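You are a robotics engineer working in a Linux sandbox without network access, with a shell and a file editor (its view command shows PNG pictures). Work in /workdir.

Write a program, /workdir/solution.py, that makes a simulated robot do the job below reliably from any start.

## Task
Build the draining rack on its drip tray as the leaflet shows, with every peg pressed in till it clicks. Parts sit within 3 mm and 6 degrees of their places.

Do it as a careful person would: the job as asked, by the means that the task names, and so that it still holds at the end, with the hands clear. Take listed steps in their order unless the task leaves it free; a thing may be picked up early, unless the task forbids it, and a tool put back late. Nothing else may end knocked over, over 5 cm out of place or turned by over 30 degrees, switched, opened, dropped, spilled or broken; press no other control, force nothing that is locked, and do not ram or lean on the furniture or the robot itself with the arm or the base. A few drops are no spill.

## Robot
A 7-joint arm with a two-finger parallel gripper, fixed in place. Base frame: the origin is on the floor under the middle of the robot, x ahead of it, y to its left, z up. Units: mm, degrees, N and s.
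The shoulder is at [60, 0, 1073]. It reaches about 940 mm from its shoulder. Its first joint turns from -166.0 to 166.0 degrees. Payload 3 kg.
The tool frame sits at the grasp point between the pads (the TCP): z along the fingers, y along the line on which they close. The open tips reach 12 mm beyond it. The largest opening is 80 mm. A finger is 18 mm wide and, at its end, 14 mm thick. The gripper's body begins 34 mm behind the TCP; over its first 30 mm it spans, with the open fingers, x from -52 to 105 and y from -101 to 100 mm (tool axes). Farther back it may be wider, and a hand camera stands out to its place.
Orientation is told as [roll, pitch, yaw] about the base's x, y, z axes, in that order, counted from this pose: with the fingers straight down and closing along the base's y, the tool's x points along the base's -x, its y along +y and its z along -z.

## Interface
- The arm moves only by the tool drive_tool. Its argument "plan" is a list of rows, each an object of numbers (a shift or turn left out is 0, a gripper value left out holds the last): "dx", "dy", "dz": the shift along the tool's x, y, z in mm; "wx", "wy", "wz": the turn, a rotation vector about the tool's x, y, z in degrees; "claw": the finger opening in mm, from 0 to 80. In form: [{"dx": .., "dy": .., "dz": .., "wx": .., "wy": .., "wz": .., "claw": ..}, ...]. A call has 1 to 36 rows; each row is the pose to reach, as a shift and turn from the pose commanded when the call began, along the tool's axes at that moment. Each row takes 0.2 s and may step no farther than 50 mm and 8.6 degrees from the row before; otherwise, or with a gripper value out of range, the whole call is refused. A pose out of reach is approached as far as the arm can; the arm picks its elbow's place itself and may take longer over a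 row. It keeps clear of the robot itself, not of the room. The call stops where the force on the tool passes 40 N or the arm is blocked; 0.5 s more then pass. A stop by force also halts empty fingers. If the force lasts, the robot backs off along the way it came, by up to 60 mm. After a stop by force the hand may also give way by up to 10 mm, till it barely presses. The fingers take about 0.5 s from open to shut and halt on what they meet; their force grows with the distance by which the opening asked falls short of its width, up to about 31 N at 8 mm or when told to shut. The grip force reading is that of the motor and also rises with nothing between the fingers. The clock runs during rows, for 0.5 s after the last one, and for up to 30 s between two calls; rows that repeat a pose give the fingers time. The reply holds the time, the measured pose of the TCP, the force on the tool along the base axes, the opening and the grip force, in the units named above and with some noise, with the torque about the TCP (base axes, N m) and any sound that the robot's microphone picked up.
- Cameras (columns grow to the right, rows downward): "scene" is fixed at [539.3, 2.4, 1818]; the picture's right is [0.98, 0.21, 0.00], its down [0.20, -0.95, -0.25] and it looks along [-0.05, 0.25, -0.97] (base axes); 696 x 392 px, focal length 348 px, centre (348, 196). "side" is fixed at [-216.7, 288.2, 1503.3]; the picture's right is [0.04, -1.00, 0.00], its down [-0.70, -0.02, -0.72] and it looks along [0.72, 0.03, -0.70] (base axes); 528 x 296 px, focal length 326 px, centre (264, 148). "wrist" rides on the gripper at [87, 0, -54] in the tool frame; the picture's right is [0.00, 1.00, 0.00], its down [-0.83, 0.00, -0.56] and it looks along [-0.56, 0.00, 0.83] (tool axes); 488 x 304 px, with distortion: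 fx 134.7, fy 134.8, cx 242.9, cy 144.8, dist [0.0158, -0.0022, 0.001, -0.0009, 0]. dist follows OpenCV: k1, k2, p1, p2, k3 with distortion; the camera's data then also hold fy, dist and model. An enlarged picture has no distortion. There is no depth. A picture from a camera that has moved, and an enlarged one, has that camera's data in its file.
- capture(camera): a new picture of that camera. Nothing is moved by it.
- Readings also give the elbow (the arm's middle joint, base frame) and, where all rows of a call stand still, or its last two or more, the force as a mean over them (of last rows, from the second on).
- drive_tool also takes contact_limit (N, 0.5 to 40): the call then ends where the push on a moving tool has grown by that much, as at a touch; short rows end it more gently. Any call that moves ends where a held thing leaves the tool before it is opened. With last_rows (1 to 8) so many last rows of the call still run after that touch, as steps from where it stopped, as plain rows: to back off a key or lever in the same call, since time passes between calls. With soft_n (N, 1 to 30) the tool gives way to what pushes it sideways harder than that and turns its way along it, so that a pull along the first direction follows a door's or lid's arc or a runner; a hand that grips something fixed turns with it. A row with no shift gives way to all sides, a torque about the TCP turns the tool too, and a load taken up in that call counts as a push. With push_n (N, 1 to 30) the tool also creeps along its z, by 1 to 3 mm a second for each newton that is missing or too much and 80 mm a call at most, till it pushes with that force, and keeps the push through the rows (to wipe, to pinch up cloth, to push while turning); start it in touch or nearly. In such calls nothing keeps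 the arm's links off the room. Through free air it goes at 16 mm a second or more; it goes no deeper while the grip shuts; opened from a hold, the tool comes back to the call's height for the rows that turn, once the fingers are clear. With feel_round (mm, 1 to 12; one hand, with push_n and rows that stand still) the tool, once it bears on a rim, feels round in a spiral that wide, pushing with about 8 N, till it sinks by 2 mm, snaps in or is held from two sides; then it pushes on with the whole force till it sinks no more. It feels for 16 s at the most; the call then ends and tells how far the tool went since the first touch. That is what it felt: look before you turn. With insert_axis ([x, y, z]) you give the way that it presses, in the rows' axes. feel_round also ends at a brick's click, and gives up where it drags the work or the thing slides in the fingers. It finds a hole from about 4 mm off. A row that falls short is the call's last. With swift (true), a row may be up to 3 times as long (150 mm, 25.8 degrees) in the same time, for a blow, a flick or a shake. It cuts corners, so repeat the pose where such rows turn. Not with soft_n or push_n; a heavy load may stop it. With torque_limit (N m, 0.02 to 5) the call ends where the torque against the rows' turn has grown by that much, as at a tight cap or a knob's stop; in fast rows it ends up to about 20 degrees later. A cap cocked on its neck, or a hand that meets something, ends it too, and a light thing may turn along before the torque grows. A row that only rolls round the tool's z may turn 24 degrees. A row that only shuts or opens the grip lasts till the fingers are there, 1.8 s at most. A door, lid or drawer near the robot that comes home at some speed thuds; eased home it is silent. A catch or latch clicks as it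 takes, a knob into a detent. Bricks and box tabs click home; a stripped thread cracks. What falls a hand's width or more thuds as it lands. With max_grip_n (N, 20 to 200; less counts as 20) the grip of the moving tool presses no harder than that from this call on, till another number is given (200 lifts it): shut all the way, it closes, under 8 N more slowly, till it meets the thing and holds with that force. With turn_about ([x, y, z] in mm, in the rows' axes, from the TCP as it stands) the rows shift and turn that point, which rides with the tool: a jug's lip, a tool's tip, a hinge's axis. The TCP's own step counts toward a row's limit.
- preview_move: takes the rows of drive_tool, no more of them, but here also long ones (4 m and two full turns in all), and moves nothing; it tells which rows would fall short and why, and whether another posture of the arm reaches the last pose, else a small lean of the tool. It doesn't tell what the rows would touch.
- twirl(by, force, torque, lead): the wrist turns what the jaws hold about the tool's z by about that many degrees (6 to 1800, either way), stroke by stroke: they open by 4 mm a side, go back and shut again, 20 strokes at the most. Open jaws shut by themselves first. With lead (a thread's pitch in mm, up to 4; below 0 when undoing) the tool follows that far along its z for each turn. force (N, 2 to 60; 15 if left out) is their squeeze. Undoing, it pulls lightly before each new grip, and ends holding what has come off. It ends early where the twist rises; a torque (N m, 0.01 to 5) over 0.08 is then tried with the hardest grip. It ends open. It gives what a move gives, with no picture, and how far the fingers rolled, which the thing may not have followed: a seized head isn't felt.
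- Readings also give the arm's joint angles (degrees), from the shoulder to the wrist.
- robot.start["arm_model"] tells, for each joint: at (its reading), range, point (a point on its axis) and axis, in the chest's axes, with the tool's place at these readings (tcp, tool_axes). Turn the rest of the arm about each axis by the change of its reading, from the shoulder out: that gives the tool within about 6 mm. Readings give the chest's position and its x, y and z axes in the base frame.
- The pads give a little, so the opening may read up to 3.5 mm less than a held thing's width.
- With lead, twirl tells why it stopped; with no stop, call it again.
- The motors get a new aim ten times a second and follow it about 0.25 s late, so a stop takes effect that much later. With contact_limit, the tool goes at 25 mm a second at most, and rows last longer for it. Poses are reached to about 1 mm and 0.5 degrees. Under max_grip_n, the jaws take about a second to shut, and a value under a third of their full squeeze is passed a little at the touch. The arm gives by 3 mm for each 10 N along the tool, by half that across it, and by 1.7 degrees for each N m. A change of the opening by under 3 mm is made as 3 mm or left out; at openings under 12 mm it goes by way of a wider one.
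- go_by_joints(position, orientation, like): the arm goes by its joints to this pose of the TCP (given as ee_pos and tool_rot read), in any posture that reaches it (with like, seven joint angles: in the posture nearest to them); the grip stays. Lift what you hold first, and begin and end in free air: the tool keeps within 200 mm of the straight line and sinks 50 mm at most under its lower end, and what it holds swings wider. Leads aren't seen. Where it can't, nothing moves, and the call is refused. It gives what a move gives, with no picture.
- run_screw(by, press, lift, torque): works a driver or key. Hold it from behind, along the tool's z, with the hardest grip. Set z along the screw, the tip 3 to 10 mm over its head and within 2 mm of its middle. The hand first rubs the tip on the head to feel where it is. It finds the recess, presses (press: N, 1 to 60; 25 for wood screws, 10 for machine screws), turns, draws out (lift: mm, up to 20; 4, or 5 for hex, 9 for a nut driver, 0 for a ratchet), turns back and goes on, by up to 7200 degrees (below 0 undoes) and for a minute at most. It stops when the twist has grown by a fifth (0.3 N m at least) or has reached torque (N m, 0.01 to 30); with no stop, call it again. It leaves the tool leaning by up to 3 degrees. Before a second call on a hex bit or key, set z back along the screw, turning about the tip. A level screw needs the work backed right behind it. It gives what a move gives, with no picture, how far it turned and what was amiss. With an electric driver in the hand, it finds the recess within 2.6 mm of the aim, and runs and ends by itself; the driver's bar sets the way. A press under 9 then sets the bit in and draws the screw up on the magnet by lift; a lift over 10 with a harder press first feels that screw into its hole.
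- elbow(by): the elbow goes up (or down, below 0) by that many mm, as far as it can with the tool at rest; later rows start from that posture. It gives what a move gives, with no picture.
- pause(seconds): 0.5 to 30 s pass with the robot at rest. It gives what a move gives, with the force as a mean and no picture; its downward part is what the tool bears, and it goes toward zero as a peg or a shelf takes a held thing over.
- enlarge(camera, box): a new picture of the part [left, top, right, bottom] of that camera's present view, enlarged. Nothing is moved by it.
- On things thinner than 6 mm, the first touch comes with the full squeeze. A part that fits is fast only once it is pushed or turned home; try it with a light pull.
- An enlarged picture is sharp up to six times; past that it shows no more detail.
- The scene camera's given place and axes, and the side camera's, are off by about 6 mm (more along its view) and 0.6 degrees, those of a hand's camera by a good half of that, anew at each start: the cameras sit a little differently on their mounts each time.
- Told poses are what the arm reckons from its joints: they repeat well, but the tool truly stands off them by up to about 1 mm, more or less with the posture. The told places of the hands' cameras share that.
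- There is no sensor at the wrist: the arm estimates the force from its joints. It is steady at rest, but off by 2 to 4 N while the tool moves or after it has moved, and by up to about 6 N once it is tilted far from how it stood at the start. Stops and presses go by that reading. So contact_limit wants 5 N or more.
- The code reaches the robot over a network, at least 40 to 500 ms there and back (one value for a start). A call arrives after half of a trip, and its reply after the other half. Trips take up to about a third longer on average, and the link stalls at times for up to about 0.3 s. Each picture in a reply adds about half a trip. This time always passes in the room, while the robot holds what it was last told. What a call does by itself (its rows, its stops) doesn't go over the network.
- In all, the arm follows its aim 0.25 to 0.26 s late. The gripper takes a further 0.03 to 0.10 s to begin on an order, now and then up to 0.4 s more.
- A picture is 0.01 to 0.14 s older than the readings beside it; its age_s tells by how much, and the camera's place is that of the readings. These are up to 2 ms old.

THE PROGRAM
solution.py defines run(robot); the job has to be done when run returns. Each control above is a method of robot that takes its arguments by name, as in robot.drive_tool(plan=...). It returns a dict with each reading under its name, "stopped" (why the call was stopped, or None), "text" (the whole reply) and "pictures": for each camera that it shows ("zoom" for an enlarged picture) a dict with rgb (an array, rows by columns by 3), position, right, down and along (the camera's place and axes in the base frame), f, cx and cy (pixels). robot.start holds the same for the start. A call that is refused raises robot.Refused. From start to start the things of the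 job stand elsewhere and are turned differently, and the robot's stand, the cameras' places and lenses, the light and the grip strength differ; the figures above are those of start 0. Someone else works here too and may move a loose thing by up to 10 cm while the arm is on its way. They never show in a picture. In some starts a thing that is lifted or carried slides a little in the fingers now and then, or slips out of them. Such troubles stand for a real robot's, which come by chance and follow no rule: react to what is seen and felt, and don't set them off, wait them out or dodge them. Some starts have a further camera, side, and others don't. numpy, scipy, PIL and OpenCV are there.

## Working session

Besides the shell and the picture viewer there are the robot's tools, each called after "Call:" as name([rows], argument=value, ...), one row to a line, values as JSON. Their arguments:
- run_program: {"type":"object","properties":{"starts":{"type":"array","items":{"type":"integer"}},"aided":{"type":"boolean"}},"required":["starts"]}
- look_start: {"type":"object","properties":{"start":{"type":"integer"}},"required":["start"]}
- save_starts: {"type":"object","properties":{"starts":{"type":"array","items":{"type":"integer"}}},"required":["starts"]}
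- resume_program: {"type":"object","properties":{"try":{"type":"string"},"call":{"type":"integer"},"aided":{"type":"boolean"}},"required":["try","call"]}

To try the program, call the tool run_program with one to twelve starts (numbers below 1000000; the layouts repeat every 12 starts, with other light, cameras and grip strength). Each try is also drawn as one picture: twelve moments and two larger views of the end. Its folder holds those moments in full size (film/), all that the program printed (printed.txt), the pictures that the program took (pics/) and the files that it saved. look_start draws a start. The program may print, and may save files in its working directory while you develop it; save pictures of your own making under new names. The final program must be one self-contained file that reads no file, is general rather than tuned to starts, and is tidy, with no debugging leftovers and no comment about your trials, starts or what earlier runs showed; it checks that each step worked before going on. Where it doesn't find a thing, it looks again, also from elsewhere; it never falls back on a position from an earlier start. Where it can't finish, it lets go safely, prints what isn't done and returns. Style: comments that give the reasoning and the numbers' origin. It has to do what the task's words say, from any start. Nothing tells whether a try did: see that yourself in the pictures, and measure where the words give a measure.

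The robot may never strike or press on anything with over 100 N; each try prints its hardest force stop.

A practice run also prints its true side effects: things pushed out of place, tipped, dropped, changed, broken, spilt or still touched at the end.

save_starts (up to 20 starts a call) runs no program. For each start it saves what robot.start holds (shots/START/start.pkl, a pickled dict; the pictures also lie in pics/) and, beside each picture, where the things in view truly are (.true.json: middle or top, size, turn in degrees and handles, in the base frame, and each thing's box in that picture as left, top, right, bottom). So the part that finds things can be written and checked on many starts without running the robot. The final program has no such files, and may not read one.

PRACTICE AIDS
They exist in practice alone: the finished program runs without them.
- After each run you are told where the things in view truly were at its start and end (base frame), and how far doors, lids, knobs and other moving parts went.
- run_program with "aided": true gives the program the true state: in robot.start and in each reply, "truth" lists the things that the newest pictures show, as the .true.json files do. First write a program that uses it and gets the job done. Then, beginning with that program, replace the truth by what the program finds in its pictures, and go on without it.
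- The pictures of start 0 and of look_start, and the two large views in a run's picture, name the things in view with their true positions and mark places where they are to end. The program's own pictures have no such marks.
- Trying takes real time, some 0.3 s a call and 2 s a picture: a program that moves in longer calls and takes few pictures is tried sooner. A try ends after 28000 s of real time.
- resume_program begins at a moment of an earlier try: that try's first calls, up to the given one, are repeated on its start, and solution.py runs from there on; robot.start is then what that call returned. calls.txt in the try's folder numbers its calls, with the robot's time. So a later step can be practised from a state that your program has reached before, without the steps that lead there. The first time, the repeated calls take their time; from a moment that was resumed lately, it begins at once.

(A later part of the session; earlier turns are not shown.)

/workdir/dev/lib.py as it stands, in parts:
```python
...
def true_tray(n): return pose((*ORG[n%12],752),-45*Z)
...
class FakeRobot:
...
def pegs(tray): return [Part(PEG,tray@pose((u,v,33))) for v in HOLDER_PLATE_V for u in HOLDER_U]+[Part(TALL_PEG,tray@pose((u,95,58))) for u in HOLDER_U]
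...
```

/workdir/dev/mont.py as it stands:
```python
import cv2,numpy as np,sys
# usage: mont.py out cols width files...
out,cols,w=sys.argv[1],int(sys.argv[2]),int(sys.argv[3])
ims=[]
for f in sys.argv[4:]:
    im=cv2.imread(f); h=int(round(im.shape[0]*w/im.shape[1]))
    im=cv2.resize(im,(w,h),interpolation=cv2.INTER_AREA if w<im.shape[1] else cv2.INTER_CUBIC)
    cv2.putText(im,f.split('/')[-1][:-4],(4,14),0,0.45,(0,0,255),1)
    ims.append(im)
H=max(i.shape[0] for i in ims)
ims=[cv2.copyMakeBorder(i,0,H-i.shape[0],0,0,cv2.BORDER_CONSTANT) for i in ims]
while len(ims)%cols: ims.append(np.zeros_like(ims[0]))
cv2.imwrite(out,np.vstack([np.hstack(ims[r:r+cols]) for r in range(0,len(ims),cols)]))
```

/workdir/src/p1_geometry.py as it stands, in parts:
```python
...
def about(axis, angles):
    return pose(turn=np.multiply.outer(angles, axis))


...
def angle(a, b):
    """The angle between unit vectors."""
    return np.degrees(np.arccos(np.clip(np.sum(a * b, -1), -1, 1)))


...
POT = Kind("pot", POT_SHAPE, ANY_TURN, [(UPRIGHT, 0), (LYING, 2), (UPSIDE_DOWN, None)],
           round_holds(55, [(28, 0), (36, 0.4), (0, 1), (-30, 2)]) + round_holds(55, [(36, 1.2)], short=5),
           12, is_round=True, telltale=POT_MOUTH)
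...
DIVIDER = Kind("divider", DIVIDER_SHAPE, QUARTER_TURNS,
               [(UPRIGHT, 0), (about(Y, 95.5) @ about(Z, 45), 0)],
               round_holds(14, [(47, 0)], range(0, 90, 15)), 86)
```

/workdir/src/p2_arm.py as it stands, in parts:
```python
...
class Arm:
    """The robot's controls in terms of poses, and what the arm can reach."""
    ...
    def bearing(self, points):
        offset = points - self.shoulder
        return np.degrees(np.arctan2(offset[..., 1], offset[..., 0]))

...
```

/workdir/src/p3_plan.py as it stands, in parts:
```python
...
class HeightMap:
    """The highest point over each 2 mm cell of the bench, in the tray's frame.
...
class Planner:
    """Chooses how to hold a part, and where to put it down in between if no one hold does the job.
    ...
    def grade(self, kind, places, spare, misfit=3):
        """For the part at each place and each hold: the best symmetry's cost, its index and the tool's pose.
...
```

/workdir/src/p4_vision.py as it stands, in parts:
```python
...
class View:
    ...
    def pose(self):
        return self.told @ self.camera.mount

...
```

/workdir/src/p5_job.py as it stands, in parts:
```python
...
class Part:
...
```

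```bash
cd /workdir; sed 's/  */ /g' runs/015_start2403/log.txt | cut -c1-150
```

```text
arrive err [0.2 1. 0.6] rot [ 0. -0.14 0.2 ] tip [0.35 1. 0.6 ] [45.2, 26.5, 1.3, 98.3, -0.8, 55.1, 1.5] [-0.9, 0.7, 1.3]
still err [0. 0.3 0.6] rot [ 0.14 -0.28 -0.1 ] tip [0.3 0.45 0.6 ] [45.2, 26.3, 1.2, 98.6, -0.8, 54.8, 1.8] [-0.7, 1.0, 0.7]
still err [0. 0.3 0.6] rot [ 0.14 -0.28 -0.1 ] tip [0.3 0.45 0.6 ] [45.2, 26.3, 1.2, 98.6, -0.8, 54.8, 1.8] [-0.6, 0.9, 0.8]
still err [0. 0.3 0.6] rot [ 0.07 -0.21 -0.1 ] tip [0.22 0.37 0.6 ] [45.2, 26.4, 1.2, 98.6, -0.8, 54.8, 1.8] [-0.6, 1.0, 0.7]
still10 err [0. 0.3 0.6] rot [ 0.07 -0.21 -0.1 ] tip [0.22 0.37 0.6 ] [45.2, 26.4, 1.2, 98.6, -0.8, 54.8, 1.8] [-0.7, 1.1, 0.8]
x+.3 err [0.21 0.51 0.6 ] rot [ 0.07 -0.21 -0.1 ] tip [0.43 0.59 0.6 ] [45.2, 26.4, 1.2, 98.6, -0.8, 54.8, 1.8] [-0.6, 1.1, 0.7]
x+.3 err [0.42 0.02 0.7 ] rot [ 0.14 -0.28 -0.1 ] tip [0.72 0.17 0.7 ] [45.2, 26.2, 1.2, 98.8, -0.8, 54.7, 1.8] [0.3, 1.1, 0.7]
x+.3 err [0.34 0.54 0.3 ] rot [ 0.07 -0.21 -0.1 ] tip [0.56 0.61 0.3 ] [45.2, 26.3, 1.2, 98.7, -0.8, 54.7, 1.8] [0.2, 0.7, 0.5]
x+.3 err [ 0.25 -0.15 0.7 ] rot [ 0.14 -0.28 -0.1 ] tip [ 0.54 -0. 0.7 ] [45.1, 26.1, 1.2, 99.0, -0.8, 54.6, 1.8] [0.5, 0.6, 0.2]
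x+.3 err [-0.54 0.06 0.4 ] rot [ 0.14 -0.28 -0.1 ] tip [-0.24 0.21 0.4 ] [45.2, 26.0, 1.2, 99.1, -0.8, 54.6, 1.9] [0.5, 0.5, 0.5]
x+.3 err [-0.23 0.27 0.4 ] rot [ 0.14 -0.28 -0.1 ] tip [0.07 0.42 0.4 ] [45.2, 26.0, 1.2, 99.1, -0.8, 54.6, 1.9] [0.5, 0.5, 0.5]
x+.3 err [-0.02 0.48 0.4 ] rot [ 0.14 -0.28 -0.1 ] tip [0.28 0.63 0.4 ] [45.2, 26.0, 1.2, 99.1, -0.8, 54.6, 1.9] [0.6, 0.5, 0.3]
x+.3 err [-0.1 -0.2 0.7] rot [ 0.14 -0.28 -0.1 ] tip [ 0.19 -0.06 0.7 ] [45.2, 25.9, 1.2, 99.3, -0.8, 54.5, 1.8] [0.4, 0.0, 0.9]
x-.3 err [-0.32 -0.42 0.6 ] rot [ 0.07 -0.21 -0.1 ] tip [-0.09 -0.34 0.6 ] [45.2, 25.9, 1.2, 99.3, -0.8, 54.5, 1.8] [0.5, 0.2, 0.8]
x-.3 err [-0.33 0.47 0.7 ] rot [ 0.07 -0.21 -0.1 ] tip [-0.1 0.55 0.7 ] [45.2, 26.0, 1.3, 99.1, -0.8, 54.6, 1.9] [0.7, -0.2, 0.8]
x-.3 err [-0.54 0.16 0.7 ] rot [ 0.07 -0.21 -0.1 ] tip [-0.32 0.23 0.7 ] [45.2, 26.0, 1.3, 99.1, -0.8, 54.6, 1.9] [0.9, -0.1, 0.8]
x-.3 err [-0.75 -0.05 0.7 ] rot [ 0.14 -0.28 -0.1 ] tip [-0.46 0.1 0.7 ] [45.2, 26.0, 1.3, 99.1, -0.8, 54.6, 1.9] [0.7, -0.1, 0.9]
x-.3 err [ 0.04 -0.26 0.5 ] rot [ 0.07 -0.21 -0.1 ] tip [ 0.26 -0.19 0.5 ] [45.1, 26.1, 1.2, 99.0, -0.8, 54.7, 1.8] [0.6, -0.9, 0.5]
x-.3 err [-0.08 0.62 0.5 ] rot [ 0.07 -0.21 -0.1 ] tip [0.15 0.7 0.5 ] [45.2, 26.3, 1.3, 98.7, -0.9, 54.8, 1.9] [1.1, -0.2, 0.3]
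x-.3 err [-0.19 0.41 0.7 ] rot [ 0.14 -0.28 -0.1 ] tip [0.11 0.56 0.7 ] [45.2, 26.3, 1.3, 98.7, -0.8, 54.7, 1.9] [1.0, -0.1, 0.4]
x-.3 err [-0.4 0.2 0.6] rot [ 0.07 -0.21 -0.1 ] tip [-0.18 0.27 0.6 ] [45.2, 26.3, 1.3, 98.7, -0.8, 54.7, 1.9] [1.1, -0.1, 0.4]
down err [-0.4 0.4 0.3] rot [ 0.14 -0.28 -0.1 ] tip [-0.1 0.55 0.3 ] [45.1, 27.1, 1.3, 99.1, -0.9, 53.6, 1.9] [0.1, -0.2, 1.4]
up err [-0.6 0.2 0.3] rot [ 0.07 -0.21 -0.1 ] tip [-0.38 0.27 0.3 ] [45.1, 26.3, 1.4, 98.8, -0.9, 54.7, 1.9] [-0.9, 0.1, -1.0]
down err [-0.5 0.5 0.2] rot [ 0.07 -0.21 -0.1 ] tip [-0.28 0.57 0.2 ] [45.1, 27.1, 1.4, 99.1, -1.0, 53.6, 1.9] [-0.3, 1.2, 0.9]
up err [-0.8 0. 0. ] rot [ 0.07 -0.21 -0.1 ] tip [-0.58 0.07 0. ] [45.0, 26.3, 1.5, 98.8, -1.0, 54.7, 1.9] [0.5, -0.1, -2.0]
down err [0.1 0.3 0.3] rot [ 0.14 -0.28 -0.1 ] tip [0.4 0.45 0.3 ] [44.9, 27.1, 1.5, 99.0, -1.0, 53.6, 1.9] [1.4, -0.9, 0.0]
up err [ 0. -0.2 -0.1] rot [ 0.07 -0.21 -0.1 ] tip [ 0.22 -0.13 -0.1 ] [44.9, 26.3, 1.6, 98.7, -1.0, 54.8, 1.9] [0.4, -0.6, -0.2]
down err [0.2 0.2 0.9] rot [ 0.14 -0.28 -0.1 ] tip [0.5 0.35 0.9 ] [44.9, 27.0, 1.6, 99.1, -1.1, 53.6, 2.0] [2.1, -0.8, -0.1]
up err [-0.3 -0.5 0.7] rot [ 0.14 -0.28 -0.1 ] tip [-0. -0.35 0.7 ] [44.8, 26.3, 1.6, 98.8, -1.1, 54.8, 2.0] [1.5, -1.0, 0.0]
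dn2 err [-0.1 0.1 0.4] rot [ 0.07 -0.21 -0.1 ] tip [0.12 0.17 0.4 ] [44.8, 26.5, 1.7, 98.8, -1.1, 54.5, 2.0] [1.5, -1.2, 0.6]
dn2 err [-0.1 -0.3 0.3] rot [ 0.07 -0.21 -0.1 ] tip [ 0.12 -0.23 0.3 ] [44.8, 26.6, 1.7, 98.9, -1.1, 54.3, 2.0] [0.9, -1.2, 0.9]
dn2 err [-0.3 -0.3 0.2] rot [ 0.07 -0.21 -0.1 ] tip [-0.08 -0.23 0.2 ] [44.8, 26.7, 1.7, 99.0, -1.1, 54.0, 2.0] [0.8, -1.0, 0.4]
dn2 err [-0.2 -0.1 0.1] rot [ 0.07 -0.21 -0.1 ] tip [ 0.02 -0.03 0.1 ] [44.8, 26.9, 1.7, 99.0, -1.1, 53.8, 2.0] [0.7, -1.3, 0.7]
dn2 err [0. 0. 0.1] rot [ 0.07 -0.21 -0.1 ] tip [0.22 0.07 0.1 ] [44.8, 27.1, 1.7, 99.1, -1.1, 53.6, 2.0] [1.3, -1.0, 0.5]
dn2 err [-0.2 -0.1 0.2] rot [ 0.07 -0.21 -0.1 ] tip [ 0.02 -0.03 0.2 ] [44.8, 27.2, 1.7, 99.2, -1.1, 53.4, 2.0] [1.3, -0.9, 0.3]
y+.3,dn1 err [-0.09 -0.21 0.3 ] rot [ 0.07 -0.21 -0.1 ] tip [ 0.13 -0.14 0.3 ] [44.8, 27.3, 1.7, 99.2, -1.1, 53.2, 2.0] [1.5, -1.0, 0.7]
y+.3,dn1 err [0.32 0.58 0.2 ] rot [ 0.07 -0.21 -0.1 ] tip [0.55 0.65 0.2 ] [44.8, 27.5, 1.7, 99.0, -1.2, 53.2, 2.1] [1.4, -1.0, 0.5]
y+.3,dn1 err [-0.56 0.66 0.2 ] rot [ 0.07 -0.21 -0.1 ] tip [-0.34 0.74 0.2 ] [44.9, 27.5, 1.7, 99.3, -1.2, 53.0, 2.2] [1.2, -0.4, 0.4]
y+.3,dn1 err [-0.05 0.35 0.2 ] rot [ 0.07 -0.21 -0.1 ] tip [0.17 0.43 0.2 ] [44.9, 27.6, 1.7, 99.3, -1.2, 52.9, 2.2] [1.2, -0.3, 0.9]
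y+.3,dn1 err [ 0.06 -0.06 0.1 ] rot [ 0.07 -0.21 -0.1 ] tip [0.28 0.01 0.1 ] [44.9, 27.6, 1.7, 99.3, -1.2, 52.8, 2.2] [1.1, -1.0, 0.7]
y+.3,dn1 err [ 0.37 -0.07 0.2 ] rot [ 0.07 -0.21 -0.1 ] tip [0.6 0. 0.2] [44.9, 27.7, 1.7, 99.4, -1.2, 52.7, 2.2] [1.3, -1.1, 0.9]
y-.3,dn1 err [-0.24 0.24 0.2 ] rot [ 0.07 -0.21 -0.1 ] tip [-0.02 0.31 0.2 ] [44.9, 27.8, 1.7, 99.4, -1.2, 52.6, 2.2] [1.5, -1.1, 1.3]
y-.3,dn1 err [-0.15 0.35 0.2 ] rot [ 0.14 -0.28 -0.1 ] tip [0.14 0.5 0.2 ] [44.9, 27.9, 1.7, 99.4, -1.2, 52.5, 2.2] [1.7, -1.2, 1.3]
y-.3,dn1 err [-0.36 0.36 0.1 ] rot [ 0.14 -0.28 -0.1 ] tip [-0.07 0.51 0.1 ] [44.9, 28.0, 1.7, 99.5, -1.2, 52.4, 2.2] [1.6, -1.0, 1.1]
y-.3,dn1 err [ 0.42 -0.32 0.2 ] rot [ 0.14 -0.28 -0.1 ] tip [ 0.72 -0.18 0.2 ] [44.7, 28.0, 1.7, 99.6, -1.2, 52.2, 2.1] [0.9, -0.9, 1.5]
y-.3,dn1 err [-0.19 -0.11 0.2 ] rot [ 0.07 -0.21 -0.1 ] tip [ 0.03 -0.04 0.2 ] [44.8, 28.1, 1.7, 99.6, -1.2, 52.1, 2.1] [1.3, -1.2, 1.2]
y-.3,dn1 err [-0.4 0.1 -0.1] rot [ 0.07 -0.21 -0.1 ] tip [-0.18 0.17 -0.1 ] [44.7, 28.2, 1.7, 99.6, -1.2, 52.0, 2.1] [0.9, -1.2, 1.2]
up err [-0.6 -0.2 0.8] rot [ 0.07 -0.21 -0.1 ] tip [-0.38 -0.13 0.8 ] [44.6, 26.5, 1.9, 99.0, -1.2, 54.3, 2.1] [0.9, -1.2, -0.9]
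slowdown err [0. 0.1 0.5] rot [ 0.14 -0.28 -0.1 ] tip [0.3 0.25 0.5 ] [44.6, 28.1, 1.9, 99.6, -1.3, 52.0, 2.1] [0.6, -0.7, 0.2]
up err [-0.3 -0.3 0.6] rot [ 0.07 -0.21 -0.1 ] tip [-0.08 -0.23 0.6 ] [44.5, 26.5, 2.1, 98.9, -1.3, 54.3, 2.1] [-0.1, -1.5, -0.8]
slowdown err [0.2 0. 0.6] rot [ 0.14 -0.28 -0.1 ] tip [0.5 0.15 0.6 ] [44.4, 28.2, 2.1, 99.5, -1.4, 52.1, 2.2] [0.4, 0.0, 2.1]
up err [ 0. -0.3 0.2] rot [ 0.07 -0.21 -0.1 ] tip [ 0.22 -0.23 0.2 ] [44.3, 26.6, 2.2, 98.9, -1.4, 54.3, 2.2] [-0.1, -0.1, 0.2]
slowdown err [0.4 0. 0.7] rot [ 0.07 -0.21 -0.1 ] tip [0.62 0.07 0.7 ] [44.2, 28.2, 2.3, 99.5, -1.5, 52.1, 2.2] [0.6, -0.4, 0.7]
up err [ 0. -0.4 -0.3] rot [ 0.07 -0.21 -0.1 ] tip [ 0.22 -0.33 -0.3 ] [44.1, 26.7, 2.4, 98.9, -1.5, 54.3, 2.2] [0.9, 0.2, 0.5]
limit err [0.2 0.4 0.3] rot [ 0.14 -0.28 -0.1 ] tip [0.5 0.55 0.3 ] [45.9, 28.2, 0.4, 99.5, -0.4, 52.0, 1.6] [1.2, 0.5, 0.8]
up err [-0.4 0.3 0.4] rot [ 0.07 -0.21 -0.1 ] tip [-0.18 0.37 0.4 ] [45.8, 26.6, 0.5, 98.9, -0.5, 54.3, 1.6] [0.3, 0.8, -0.3]
limit err [0.2 0.7 0.5] rot [ 0.14 -0.28 -0.1 ] tip [0.5 0.85 0.5 ] [45.8, 28.2, 0.6, 99.5, -0.5, 52.1, 1.7] [0.0, 0.6, 0.1]
up err [-0.5 0.3 -0.2] rot [ 0.07 -0.21 -0.1 ] tip [-0.28 0.37 -0.2 ] [45.7, 26.6, 0.7, 98.9, -0.6, 54.2, 1.7] [-0.4, -0.2, -0.6]
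limit err [-0.2 0.7 0.1] rot [ 0.07 -0.21 -0.1 ] tip [0.02 0.77 0.1 ] [45.6, 28.2, 0.8, 99.5, -0.7, 52.0, 1.8] [0.1, -0.2, 0.1]
```

```bash
cd /workdir/runs; cat 01[1-4]*/log.txt | grep -o "\['[a-zA-Z].*\]$" | sed "s/.*w [0-9.]* //" | sed 's/[0-9.]\+/N/g' | sort | uniq -c | sort -rn | cut -c1-260 | head -20; grep -rh "changed by as much" 00[79]*/*.txt | head -3 | cut -c1-500;  grep -rh -i "felt\|spiral" 00[79]*/*.txt | head -3 | cut -c1-600
```

```text
    403 ['stops so far: N, the hardest at N N']
    293 ['TOUCH']
     91 ['heard: snap']
     16 ['stops so far: N, the hardest at N N', 'TOUCH']
      9 ['heard: snap', 'stops so far: N, the hardest at N N']
      9 (row N: the arm is stretched; short by N mm and N d']
      4 []
      4 ['stopped in row N: the held thing left the tool; the commanded pose is now the measured one']
      3 ['the tool went since the first touch: [N, N, -N]', 'stopped in row N: it sank and bears again, or is held from two sides; the commanded pose is now the measured o']
      2 ['the tool went since the first touch: [N, N, -N]']
      2 ['the tool went since the first touch: [N, -N, -N]', 'stopped in row N: it sank and bears again, or is held from two sides; the commanded pose is now the measured o']
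      2 ['the tool went since the first touch: [-N, N, N]']
      2 ['the tool went since the first touch: [-N, -N, N]']
      2 ['the tool went since the first touch: [-N, -N, -N]', 'stopped in row N: it sank and bears again, or is held from two sides; the commanded pose is now the measured o']
      1 ['the tool went since the first touch: [N, -N, -N]']
      1 ['the tool went since the first touch: [-N, N, -N]', 'stopped in row N: it sank and bears again, or is held from two sides; the commanded pose is now the measured o']
      1 ['the tool went since the first touch: [-N, -N, N]', 'stopped in row N: it sank and bears again, or is held from two sides; the commanded pose is now the measured o']
      1 ['the tool went since the first touch: [-N, -N, -N]']
      1 ['stops so far: N, the hardest at N N', 'stopped in row N: the force on the tool passed its limit at N N (the readings are from after the stop); the c']
      1 ['heard: thud', 'stopped in row N: the held thing left the tool; the commanded pose is now the measured one']
move e=5.9 [564.2, 235.6, 769.9] [0.0, -0.2, 45.1] F [-0.8, 0.1, 1.5] w 19.7 33.1 ["stopped in row 8: the force on the tool changed by as much as was asked; the commanded pose now lies on the row's line, as far along as the tool got"]
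move e=7.5 [434.4, 366.0, 771.5] [0.1, 0.0, 45.2] F [0.1, -0.6, 2.3] w 19.7 33.9 ["stopped in row 7: the force on the tool changed by as much as was asked; the commanded pose now lies on the row's line, as far along as the tool got"]
move e=6.2 [529.3, 331.3, 782.2] [0.2, -0.2, -45.0] F [-0.2, 0.4, 1.9] w 19.8 34.0 ["stopped in row 8: the force on the tool changed by as much as was asked; the commanded pose now lies on the row's line, as far along as the tool got"]
```

```bash
cd /workdir/runs; python3 ../dev/mont.py ../dev/a.png 3 488 014_start1205/v029_hold.jpg 014_start2404/v025_hold.jpg 014_start2406/v030_hold.jpg 014_start2409/v042_hold.jpg 014_start2407/v020_hold.jpg 014_start2407/v045_hold.jpg
```

```text
(no output)
```

View /workdir/dev/a.png

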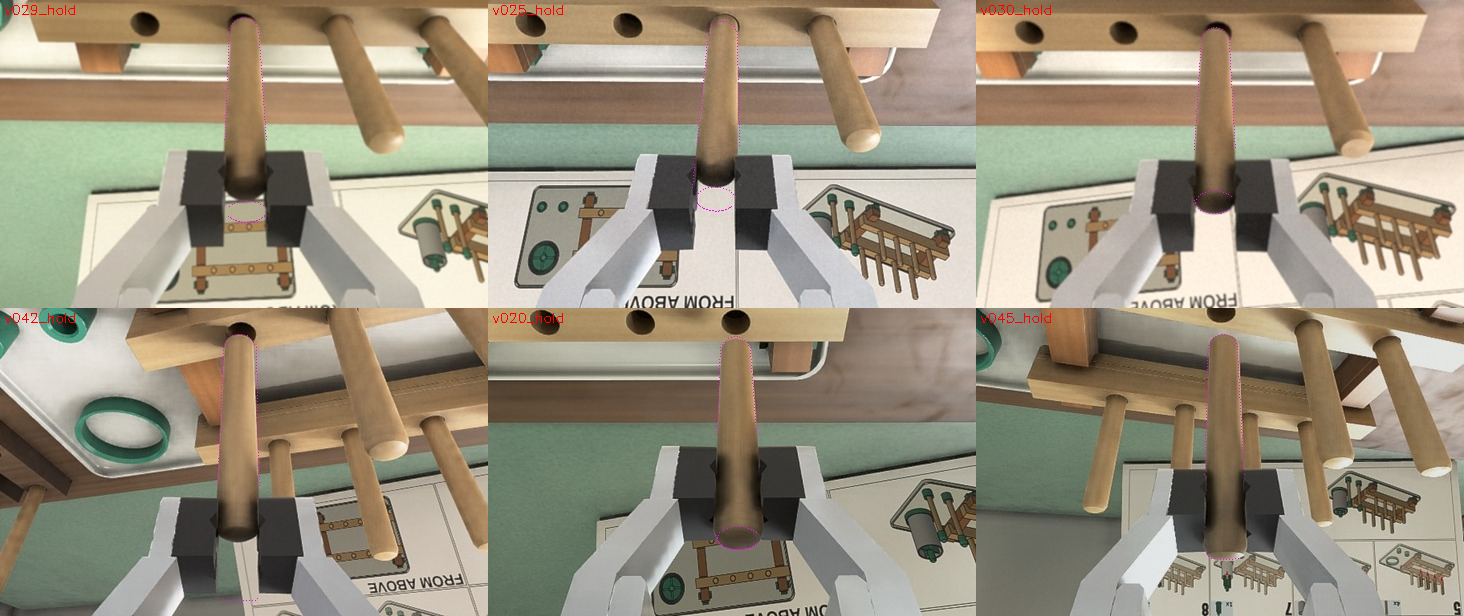

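```bash
cd /workdir/dev; awk '$1>=695 && $1<=760' ../runs/014_start2404/log.txt | sed 's/  */ /g' | cut -c1-170 | grep -v TROUBLE; cat > t4.py <<'E'
from lib import *
for n,pot,div in ((4,(947,103),(863,75)),(2,(938,231),(797,64)),(9,(932,62),(738,-1)),(6,(921,120),(739,-28))):
    tray=true_tray(n); arm=Arm(FakeRobot(n)); g,w,hc=POT.grips
    for name,others in (('div',[Part(DIVIDER,pose((*div,799)))]+pegs(tray)[8:]),('tall',pegs(tray)[8:]),('none',[])):
        P=Planner(arm,HeightMap(tray,others)); T=pose((*pot,790)); T=T@about(Z,arm.bearing(T[:3,3]))
        c=P.grade(POT,T[None],24,25)[0][0]
        print(n,name,[(g[i,0][:3,3].round().tolist()[::2],int(angle(g[i,0][:3,2],-Z)+.5),c[i].round(1)) for i in np.argsort(c)[:5] if np.isfinite(c[i])],np.isfinite(c).sum())
E
python3 t4.py | sed 's/np.float64//g'
```

```text
698 919 see pot True [456.5 77.2 38. ] up[0.0, 0.0, 1.0] s0.88 d0.87 n703 c0.63 ERR[ 0.1 -0. -0.5] tilt 0/0 v050_pot
703 924 see pot True [456.2 76.9 38. ] up[-0.0, -0.0, 1.0] s0.86 d0.86 n699 c0.64 ERR[-0.4 -0.1 -0.5] tilt 0/0 v051_pot
708 930 see pot True [456.5 77.1 38. ] up[0.0, 0.0, 1.0] s0.89 d0.89 n699 c0.64 ERR[-0.1 -0.1 -0.5] tilt 0/0 v052_pot
713 935 see pot True [456.5 77. 38. ] up[-0.0, -0.0, 1.0] s0.88 d0.89 n700 c0.62 ERR[-0.1 -0.2 -0.5] tilt 0/0 v053_pot
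718 941 see pot True [457. 77.6 38.3] up[-0.01, -0.01, 1.0] s0.92 d0.90 n695 c0.53 ERR[ 0.6 -0.1 -0.2] tilt 1/0 v054_pot
719 941 PLAN pot lean 39>40 grip [-0. 0. 36.] open 79 FINAL [173. 45. 45.] up[0.0, 0.0, 1.0]
734 970 hold d [-0.1 -0.1 0.4] [-0.1 0.3 -0. ] s0.97 d0.97 fits1 n 623 w 54.6 ERR[ 0.2 -0. -0.7] tilt 0/0 EXP[ 0. 0.1 -0.3] tilt 0/0 v055_hold
738 974 ['contact_limit'] z 831.9 F [-0.9, -0.2, 1.6] w 54.6 ['TOUCH']
745 987 see pot True [172.7 45.5 45. ] up[0.01, 0.01, 1.0] s0.89 d0.90 n963 c0.72 ERR[ 0.3 0.6 -0.5] tilt 1/0 v056_pot
749 992 see divider True [417. -1.3 47. ] up[0.0, 0.0, 1.0] s0.87 d0.89 n356 c0.85 ERR[ 0.5 0.5 -0.5] tilt 0/0 v057_divider
750 992 PLAN divider lean 10>10 grip [ 0. 0. 47.] open 38 FINAL [172.7 45.5 58. ] up[0.0, 0.0, 1.0]
4 div [([0.0, 36.0], 40, (4.4))] 1
4 tall [([-5.0, 36.0], 40, (2.4)), ([-5.0, 36.0], 50, (3.4)), ([5.0, 36.0], 40, (3.5)), ([0.0, 36.0], 50, (3.6)), ([0.0, 28.0], 50, (3.7))] 20
4 none [([-5.0, 36.0], 40, (2.3)), ([5.0, 36.0], 40, (2.4)), ([0.0, 36.0], 40, (2.5)), ([0.0, 28.0], 40, (2.6)), ([0.0, 36.0], 40, (2.6))] 22
2 div [([-5.0, 36.0], 50, (5.7)), ([-5.0, 36.0], 60, (7.4)), ([5.0, 36.0], 60, (7.5))] 3
2 tall [([-5.0, 36.0], 50, (5.7)), ([-5.0, 36.0], 60, (7.4)), ([5.0, 36.0], 60, (7.5))] 3
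2 none [([-5.0, 36.0], 40, (3.6)), ([5.0, 36.0], 40, (3.8)), ([-5.0, 36.0], 50, (4.0)), ([5.0, 36.0], 50, (4.1)), ([0.0, 36.0], 50, (4.4))] 8
9 div [([-5.0, 36.0], 30, (1.0)), ([5.0, 36.0], 30, (1.3)), ([0.0, 36.0], 30, (1.3)), ([0.0, 28.0], 30, (1.4)), ([0.0, 36.0], 30, (1.5))] 26
9 tall [([-5.0, 36.0], 30, (1.0)), ([5.0, 36.0], 30, (1.3)), ([0.0, 36.0], 30, (1.3)), ([0.0, 28.0], 30, (1.4)), ([0.0, 36.0], 30, (1.5))] 26
9 none [([-5.0, 36.0], 30, (1.0)), ([5.0, 36.0], 30, (1.3)), ([0.0, 36.0], 30, (1.3)), ([0.0, 28.0], 30, (1.4)), ([0.0, 36.0], 30, (1.5))] 26
6 div [([-5.0, 36.0], 30, (1.0)), ([0.0, 36.0], 30, (1.1)), ([0.0, 28.0], 30, (1.2)), ([5.0, 36.0], 30, (1.2)), ([0.0, 36.0], 30, (1.3))] 28
6 tall [([-5.0, 36.0], 30, (1.0)), ([0.0, 36.0], 30, (1.1)), ([0.0, 28.0], 30, (1.2)), ([5.0, 36.0], 30, (1.2)), ([0.0, 36.0], 30, (1.3))] 28
6 none [([-5.0, 36.0], 30, (1.0)), ([0.0, 36.0], 30, (1.1)), ([0.0, 28.0], 30, (1.2)), ([5.0, 36.0], 30, (1.2)), ([0.0, 36.0], 30, (1.3))] 28
```

```bash
cd /workdir/runs; L(){ awk -v a=$2 -v b=$3 '$1>=a && $1<=b' 014_start$1/log.txt | sed 's/  */ /g; s/.stops so far[^N]*N.,\? \?//' | cut -c1-160; }; L 2406 190 335; echo; L 2403 671 712; echo; L 2407 678 735
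```

```text
190 286 [] z 874.5 F [0.0, 0.2, -1.1] w 0.0 ['stopped in row 9: the held thing left the tool; the commanded pose is now the measured one']
190 289 TROUBLE ('it slipped out of the fingers',) [ 50. -13. 123.4] up[0.0, -0.0, -1.0] [18.9, 28.0, 17.8, 112.2, -12.7, 41.9, 10.2] ['0.89']
195 294 see plate peg False [44.1 2.3 40. ] up[0.0, -0.0, 1.0] s0.28 d0.34 n260 c0.16 ERR[-37.6 61.5 14.1] tilt 0/58 v020_platepeg
199 299 cands plate peg [('0.34', [114, -15, 27]), ('0.25', [86, 139, -1]), ('0.25', [47, 140, -1]), ('0.16', [187, -44, 32])]
203 304 see plate peg True [115. -14. 25.6] up[-0.84, -0.02, 0.55] s0.97 d0.96 n320 c0.69 ERR[ 1. -0.1 -0.3] tilt 57/58 v021_platepeg
204 304 PLAN plate peg lean 37>0 grip [-6.7 0. 15. ] open 22 VIA [-225. -65. -1.] up[-1.0, 0.0, 0.0]
220 336 hold d [-6.3 0.1 -1.6] [ 0. -7.1 -0.2] s0.92 d0.89 fits61 n 158 w 10.8 ERR[-1.8 -2. -1. ] tilt 83/98 EXP[ 2.6 2.5 -2.5] tilt 90/98 v022_hold
220 336 TROUBLE ('it has slid too far in the fingers',) [-225.2 -79.4 28. ] up[0.0, -0.0, -1.0] [16.7, 45.8, 44.9, 117.7, -53.2, 39.1, -127.6] ['0.68']
220 336 TROUBLE ('there is no place to put it down',) [-225.2 -79.4 28. ] up[0.0, -0.0, -1.0] [16.7, 45.8, 44.9, 117.7, -53.2, 39.1, -127.6] ['0.68']
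221 336 ['contact_limit'] z 757.4 F [-0.4, 0.1, 1.0] w 10.5 ['stopped in row 4: the force on the tool passed its limit at 40 N (the readings are from after the 
222 339 [] z 757.4 F [0.1, -0.1, -0.2] w 34.8 []
223 341 [] z 786.8 F [-0.3, 1.0, -1.7] w 34.6 []
224 342 [] z 916.2 F [-1.0, -0.4, -1.9] w 34.6 []
225 344 [] z 916.4 F [-0.6, 0.2, -0.4] w 79.9 []
226 347 [] z 916.6 F [-1.3, 0.5, -0.2] w 79.9 []
228 349 [] z 915.8 F [0.0, -0.1, -0.5] w 79.9 []
229 351 see plate peg True [-225.4 -69.8 -1. ] up[-1.0, -0.0, 0.0] s0.94 d0.91 n292 c0.80 ERR[-0.3 -0.1 -0.9] tilt 90/90 v023_platepeg
230 351 PLAN plate peg lean 15>75 grip [ 8.3 2.2 30. ] open 36 FINAL [-61.9 41.4 63. ] up[0.0, 0.0, 1.0]
231 351 [] z 915.7 F [-0.4, 2.4, -0.3] w 35.6 []
232 355 [] z 788.0 F [-1.1, 0.7, 0.2] w 35.6 []
234 356 [] z 787.0 F [-0.9, 0.6, -0.4] w 35.6 []
235 358 [] z 787.9 F [-1.1, 0.8, -0.3] w 35.6 []
236 358 [] z 788.0 F [-1.1, 0.8, -0.1] w 35.6 []
237 359 ['contact_limit'] z 758.9 F [-1.8, 0.0, 4.3] w 35.6 []
238 361 ['contact_limit'] z 758.9 F [-1.4, 0.8, 1.9] w 35.6 ['TOUCH']
239 363 [] z 759.0 F [-1.5, 1.0, 1.8] w 10.8 []
240 364 [] z 783.6 F [-1.3, 1.3, -0.6] w 10.8 []
241 365 [] z 875.3 F [-0.8, -0.1, -1.7] w 10.8 []
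242 367 [] z 875.5 F [-1.0, 0.5, 0.0] w 10.8 []
243 370 [] z 877.3 F [-3.5, -1.1, 0.8] w 10.8 []
244 374 hold d [-0.4 -0.5 -0.2] [-0.1 -0.3 -0.4] s0.87 d0.87 fits1 n 139 w 10.8 ERR[-0.5 -0.1 -0. ] tilt 0/179 EXP[-0.6 0.5 0.3] tilt 0/179 v024_hold
245 374 [] z 864.5 F [-3.2, -2.0, 1.9] w 10.8 []
246 376 [] z 863.9 F [-3.7, -1.5, 1.9] w 10.8 []
247 377 [] z 864.2 F [-3.1, -2.2, 1.5] w 10.8 []
248 378 [] z 864.3 F [-3.3, -1.3, 2.0] w 10.8 []
249 379 [] z 864.3 F [-3.4, -1.2, 2.1] w 10.8 []
250 380 [] z 864.6 F [-3.4, -1.5, 1.5] w 10.8 []
251 380 ['contact_limit'] z 845.4 F [-3.8, -1.1, 3.4] w 10.8 ['TOUCH']
252 382 [] z 845.4 F [-3.4, -1.0, 2.3] w 20.8 []
253 384 [] z 852.8 F [-4.9, -1.2, 0.9] w 20.8 []
254 385 [] z 915.3 F [-2.5, -0.2, 0.2] w 20.8 []
255 387 [] z 945.3 F [-0.8, 1.4, -0.1] w 79.9 []
257 391 [] z 944.7 F [0.1, -0.6, -2.4] w 79.9 []
258 393 see plate peg True [-61.3 42.3 63.1] up[0.01, 0.0, 1.0] s0.89 d0.87 n222 c0.52 ERR[-0. 0.2 -0.8] tilt 1/180 v025_platepeg
259 393 PLAN plate peg lean 9>10 grip [-0. -0. 30.] open 36 FINAL [-61.9 41.4 63. ] up[0.0, 0.0, 1.0]
260 393 [] z 915.8 F [-1.4, 0.2, 1.7] w 35.6 []
261 396 [] z 879.6 F [-1.3, 0.5, -0.2] w 35.6 []
263 397 ['contact_limit'] z 873.7 F [-1.2, -0.2, 0.7] w 35.6 []
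264 399 [] z 873.6 F [-0.4, -0.3, 0.3] w 35.6 []
265 400 [] z 873.8 F [-0.1, -0.8, 0.8] w 35.6 []
266 401 [] z 873.9 F [0.2, -0.5, 0.9] w 35.6 []
267 402 ['contact_limit'] z 844.6 F [0.2, 0.7, 2.4] w 35.6 []
268 404 [] z 844.6 F [0.2, 0.7, 2.3] w 11.3 []
269 405 [] z 844.5 F [-0.9, -0.6, 8.3] w 11.3 []
270 406 [] z 844.1 F [-1.7, -1.5, 13.7] w 11.3 []
271 407 [] z 844.0 F [-1.3, -1.8, 18.8] w 11.3 []
272 408 [] z 843.9 F [-2.4, -2.3, 24.0] w 11.3 []
273 408 [] z 841.6 F [-1.7, -2.4, 23.4] w 11.3 []
274 409 [] z 837.4 F [-0.8, -1.7, 22.3] w 11.6 []
275 410 [] z 836.1 F [-1.6, -2.8, 25.9] w 11.3 []
276 411 [] z 831.9 F [0.1, -2.9, 24.0] w 11.3 []
277 412 [] z 832.3 F [1.4, -0.1, 11.6] w 11.3 []
278 413 [] z 832.4 F [-0.5, -0.2, 1.2] w 21.3 []
279 415 [] z 856.2 F [-1.4, -0.2, -0.9] w 21.3 []
279 417 TROUBLE ('it did not click',) [-59.1 46. 105.1] up[0.16, 0.01, -0.99] [19.5, 44.7, 31.1, 90.8, -19.6, 58.9, 39.8] ['0.87']
280 417 [] z 915.3 F [-0.4, 1.1, -0.4] w 21.3 []
281 418 [] z 932.8 F [-1.4, 2.1, 0.1] w 79.9 []
283 420 [] z 932.0 F [-2.2, 0.1, 0.4] w 79.9 []
284 422 see plate peg True [-62.7 42.3 62.9] up[0.01, -0.0, 1.0] s0.90 d0.89 n241 c0.54 ERR[ 0. -0.8 -1. ] tilt 1/180 v026_platepeg
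285 422 PLAN plate peg lean 0>0 grip [ 0. 0. 30.] open 36 FINAL [-61.9 41.4 63. ] up[0.0, 0.0, 1.0]
286 422 [] z 916.1 F [-1.0, 1.4, -1.3] w 35.6 []
287 424 [] z 878.8 F [0.0, -0.1, 0.6] w 35.6 []
289 425 ['contact_limit'] z 874.0 F [-0.3, 1.3, 1.3] w 35.6 []
290 427 [] z 874.2 F [-0.1, 0.9, 1.1] w 35.6 []
291 428 [] z 873.1 F [-0.4, 1.0, 1.2] w 35.6 []
292 429 [] z 874.3 F [-0.5, 0.9, -0.1] w 35.6 []
293 430 ['contact_limit'] z 844.3 F [-0.3, 1.2, 0.6] w 35.6 []
294 432 [] z 844.3 F [-0.2, 1.1, 0.8] w 11.1 []
295 433 [] z 844.2 F [-0.8, 0.2, 4.8] w 11.1 []
296 434 [] z 844.1 F [-1.7, -0.7, 10.4] w 11.1 []
297 435 [] z 843.8 F [-1.7, 0.5, 14.2] w 11.1 []
298 436 [] z 843.6 F [-1.7, -1.1, 19.3] w 11.1 []
299 436 [] z 842.2 F [-0.5, 0.2, 22.2] w 11.1 []
300 437 [] z 839.6 F [-0.6, 0.6, 23.3] w 11.1 []
301 438 [] z 835.7 F [0.0, 0.5, 23.2] w 10.8 []
302 439 [] z 833.2 F [0.5, 0.4, 23.5] w 11.1 []
303 440 [] z 833.2 F [1.7, 1.9, 13.5] w 11.1 []
304 441 [] z 833.3 F [0.3, 1.3, 1.3] w 21.1 []
305 443 [] z 856.6 F [0.3, 0.2, -1.0] w 21.1 []
305 445 TROUBLE ('it did not click',) [-62.3 42.2 105.5] up[0.01, 0.0, -1.0] [15.5, 42.1, 35.2, 98.9, -30.7, 49.4, 3.4] ['0.96']
306 445 [] z 916.0 F [-0.2, 0.0, -0.3] w 21.1 []
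307 446 [] z 932.9 F [-1.9, -0.3, -0.8] w 79.7 []
309 447 [] z 932.5 F [0.0, -0.1, -0.2] w 79.7 []
310 449 see plate peg True [-63. 42. 62.7] up[0.0, -0.01, 1.0] s0.90 d0.88 n241 c0.53 ERR[ 0.6 -0.8 -1.2] tilt 0/180 v027_platepeg
311 449 PLAN plate peg lean 10>10 grip [ 0. 0. 35.] open 36 FINAL [-61.9 41.4 63. ] up[0.0, 0.0, 1.0]
312 449 [] z 915.8 F [0.4, 1.4, 0.1] w 35.6 []
313 452 [] z 878.9 F [-0.9, 0.9, 0.1] w 35.6 []
315 453 [] z 878.5 F [-0.5, 0.9, -0.1] w 35.6 []
316 455 ['contact_limit'] z 849.2 F [-1.0, 0.4, 0.7] w 35.6 []
317 457 [] z 849.1 F [-0.8, 0.2, 1.1] w 11.1 []
318 458 [] z 849.0 F [-1.9, -0.9, 6.6] w 11.1 []
319 459 [] z 848.5 F [-2.1, -0.2, 11.5] w 11.1 []
320 460 [] z 848.4 F [-2.8, -0.8, 16.7] w 11.1 []
321 461 [] z 848.6 F [-3.0, -0.6, 21.6] w 11.1 []
322 462 [] z 848.0 F [-2.4, -0.6, 24.6] w 11.1 []
323 463 [] z 847.6 F [-2.9, -1.0, 29.5] w 11.1 []
324 464 [] z 847.7 F [-0.3, 2.0, 15.9] w 11.1 []
325 464 [] z 847.9 F [-1.1, 0.8, 0.4] w 21.1 []
326 466 [] z 868.1 F [-0.5, 0.5, -2.2] w 21.1 []
327 468 [] z 916.1 F [-0.8, -0.5, -1.4] w 21.1 []
328 469 [] z 943.5 F [-1.9, 0.2, -0.2] w 79.9 []
330 470 [] z 943.0 F [-1.3, -1.0, -0.2] w 79.9 []
331 472 see plate peg True [-63. 42.4 63. ] up[0.0, -0.0, 1.0] s0.90 d0.89 n225 c0.52 ERR[-0.2 -0.5 -0.9] tilt 0/180 v028_platepeg
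332 472 [] z 915.7 F [-2.5, 1.5, 0.1] w 79.9 []
334 476 [] z 915.9 F [-2.7, 1.4, -0.9] w 79.9 []
335 477 see plate peg True [ 329.5 -125.3 33. ] up[0.0, 0.0, 1.0] s0.86 d0.84 n258 c0.63 ERR[-0.7 -0.5 -0.9] tilt 0/0 v029_platepeg

671 877 hold d [1.9 0.2 1.8] [ 0.1 -1.2 -0. ] s0.98 d0.97 fits61 n 181 w 16.1 ERR[-0.6 -0.1 -1.3] tilt 1/0 EXP[0.9 0.5 0.8] tilt 0/0 v059_hold
678 884 ['contact_limit'] z 874.4 F [0.5, -0.5, 1.6] w 16.1 ['TOUCH']
680 887 [] z 874.0 F [0.4, -1.1, 10.9] w 16.1 []
681 888 [] z 873.4 F [0.5, -0.7, 14.2] w 16.1 []
682 889 [] z 872.8 F [-0.4, -1.1, 20.1] w 16.1 []
683 890 [] z 872.7 F [0.6, -1.2, 23.6] w 16.1 []
684 890 [] z 872.2 F [0.2, -0.8, 28.1] w 16.1 []
685 891 [] z 872.1 F [2.2, 0.7, 16.0] w 16.1 []
692 900 see tall peg True [150.2 -54.3 69.4] up[-0.0, -0.01, 1.0] s0.90 d0.84 n355 c0.78 ERR[ 0.5 0.5 -1.6] tilt 1/1 v060_tallpeg
696 904 see tall peg True [150.4 -53.8 69.5] up[-0.01, -0.01, 1.0] s0.92 d0.91 n328 c0.71 ERR[ 1. 0.7 -1.5] tilt 1/1 v061_tallpeg
700 911 see tall peg True [150.2 -54.1 69.4] up[0.0, -0.01, 1.0] s0.89 d0.88 n335 c0.78 ERR[ 0.6 0.6 -1.6] tilt 1/1 v062_tallpeg
700 911 TROUBLE ('it is not seen in its place',) [ 96.4 -43.2 220.7] up[-0.0, 0.0, -1.0] [32.1, 21.1, 4.9, 105.0, -2.1, 53.9, 66.2] ['0.89']
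704 916 see tall peg True [150.9 -51.9 65.5] up[0.0, -0.0, 1.0] s0.84 d0.88 n332 c0.64 ERR[ 2.7 1.6 -5.5] tilt 0/1 v063_tallpeg
705 916 PLAN tall peg lean 10>10 grip [-0. -0. 52.] open 41 FINAL [150. -55. 65.] up[0.0, 0.0, 1.0]

678 765 hold d [-0.6 0.5 0.4] [ 0. -2.7 -0. ] s0.91 d0.92 fits61 n 142 w 11.0 ERR[-0.3 -0.7 -0.3] tilt 3/0 EXP[-0.2 -1.7 -0.1] tilt 0/0 v045_hold
685 771 ['contact_limit'] z 859.2 F [-1.3, -3.0, 4.5] w 11.0 ['TOUCH']
690 776 ['contact_limit'] z 850.1 F [-0.2, -1.5, 0.8] w 11.0 ['TOUCH']
692 778 [] z 849.7 F [-1.4, -2.7, 12.1] w 11.0 []
693 779 [] z 849.1 F [-2.7, -3.8, 17.6] w 11.0 []
694 780 [] z 848.5 F [-3.4, -2.6, 23.3] w 11.0 []
695 781 [] z 848.1 F [-3.7, -3.0, 28.8] w 11.0 []
696 782 [] z 848.2 F [0.4, 0.0, 10.6] w 11.0 []
703 790 see plate peg True [ 20.4 -41. 67. ] up[0.01, -0.02, 1.0] s0.97 d0.97 n235 c0.51 ERR[-1. -0.5 -1.1] tilt 1/1 v046_platepeg
707 794 see plate peg True [ 20.2 -40.5 67.3] up[0.0, -0.01, 1.0] s0.99 d0.99 n219 c0.54 ERR[-0.9 -0. -0.8] tilt 1/1 v047_platepeg
711 800 see plate peg True [ 20.2 -41.1 67.2] up[0.01, -0.01, 1.0] s0.95 d0.95 n218 c0.48 ERR[-1.2 -0.4 -1. ] tilt 1/1 v048_platepeg
711 800 TROUBLE ('it is not seen in its place',) [-34.3 -41.3 192.3] up[-0.0, -0.0, -1.0] [11.9, 9.3, 37.4, 129.4, -8.4, 43.6, 71.9] ['0.95']
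715 805 see plate peg True [ 20.4 -40.7 66.9] up[0.01, -0.01, 1.0] s0.98 d0.98 n227 c0.51 ERR[-0.9 -0.3 -1.2] tilt 1/1 v049_platepeg
716 805 PLAN plate peg lean 1>0 grip [ 0. 0. 30.] open 36 FINAL [ 20.8 -41.9 63. ] up[0.0, 0.0, 1.0]
726 817 [] z 848.2 F [-1.4, -2.9, 7.7] w 11.0 []
727 817 [] z 847.3 F [-1.0, -3.0, 12.4] w 11.0 []
728 818 [] z 843.1 F [0.5, -2.6, 9.9] w 11.0 ['heard: snap']
```

```bash
cd /workdir/runs; L(){ awk -v a=$2 -v b=$3 '$1>=a && $1<=b' 014_start$1/log.txt | sed 's/  */ /g; s/.stops so far[^N]*N.,\? \?//' | cut -c1-160; }; L 2404 505 585 | grep -v '\[\]$' ; python3 ../dev/mont.py ../dev/a.png 1 1400 014_start2406/v023_platepeg.jpg 014_start2406/v025_platepeg.jpg 014_start2406/v029_platepeg.jpg
```

```text
513 685 see plate peg False [174.4 -40.4 33. ] up[-0.0, 0.0, 1.0] s0.39 d0.43 n487 c0.22 ERR[-13.4 -11.3 26.4] tilt 0/90 v039_platepeg
517 691 cands plate peg [('0.46', [175, -21, 4]), ('0.46', [176, -25, 12]), ('0.34', [148, -35, 38]), ('0.28', [181, -36, 43])]
521 695 see plate peg True [175.4 -22.3 6. ] up[-0.97, -0.26, -0.0] s0.99 d0.96 n293 c0.71 ERR[ 0.1 0.8 -0.5] tilt 90/90 v040_platepeg
522 695 PLAN plate peg lean 15>75 grip [ 4.3 -7.5 -0. ] open 36 FINAL [-20.3 -42.1 63. ] up[0.0, 0.0, 1.0]
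530 709 ['contact_limit'] z 766.5 F [-1.5, -0.7, 1.8] w 36.4 ['TOUCH']
538 729 hold d [-1.2 0.7 0.5] [ 0. -1.6 0.2] s0.97 d0.94 fits1 n 182 w 10.6 ERR[ 1.2 0.4 -1.3] tilt 2/180 EXP[ 0.4 0.4 -0. ] tilt 0/180 v041_hold
545 735 ['contact_limit'] z 815.3 F [-1.7, -1.0, 1.8] w 10.6 ['TOUCH']
553 751 see plate peg True [-21.2 -40.8 63.1] up[0.0, 0.0, 1.0] s0.95 d0.94 n223 c0.55 ERR[ 1.2 0.9 -0.4] tilt 0/180 v042_platepeg
554 751 PLAN plate peg lean 0>0 grip [ 0. 0. 30.] open 36 FINAL [-20.3 -42.1 63. ] up[0.0, 0.0, 1.0]
576 778 see plate peg True [-21.8 -41.1 63. ] up[0.0, -0.0, 1.0] s0.95 d0.94 n223 c0.55 ERR[ 0.6 0.2 -0.6] tilt 0/180 v043_platepeg
580 782 see plate peg True [279.7 39.9 32.9] up[0.0, 0.0, 1.0] s0.88 d0.86 n256 c0.63 ERR[-0.2 -0.2 -0.6] tilt 0/0 v044_platepeg
581 782 PLAN plate peg lean 0>0 grip [-0. -0. 30.] open 36 FINAL [ 21.7 -42.3 63. ] up[0.0, 0.0, 1.0]
```

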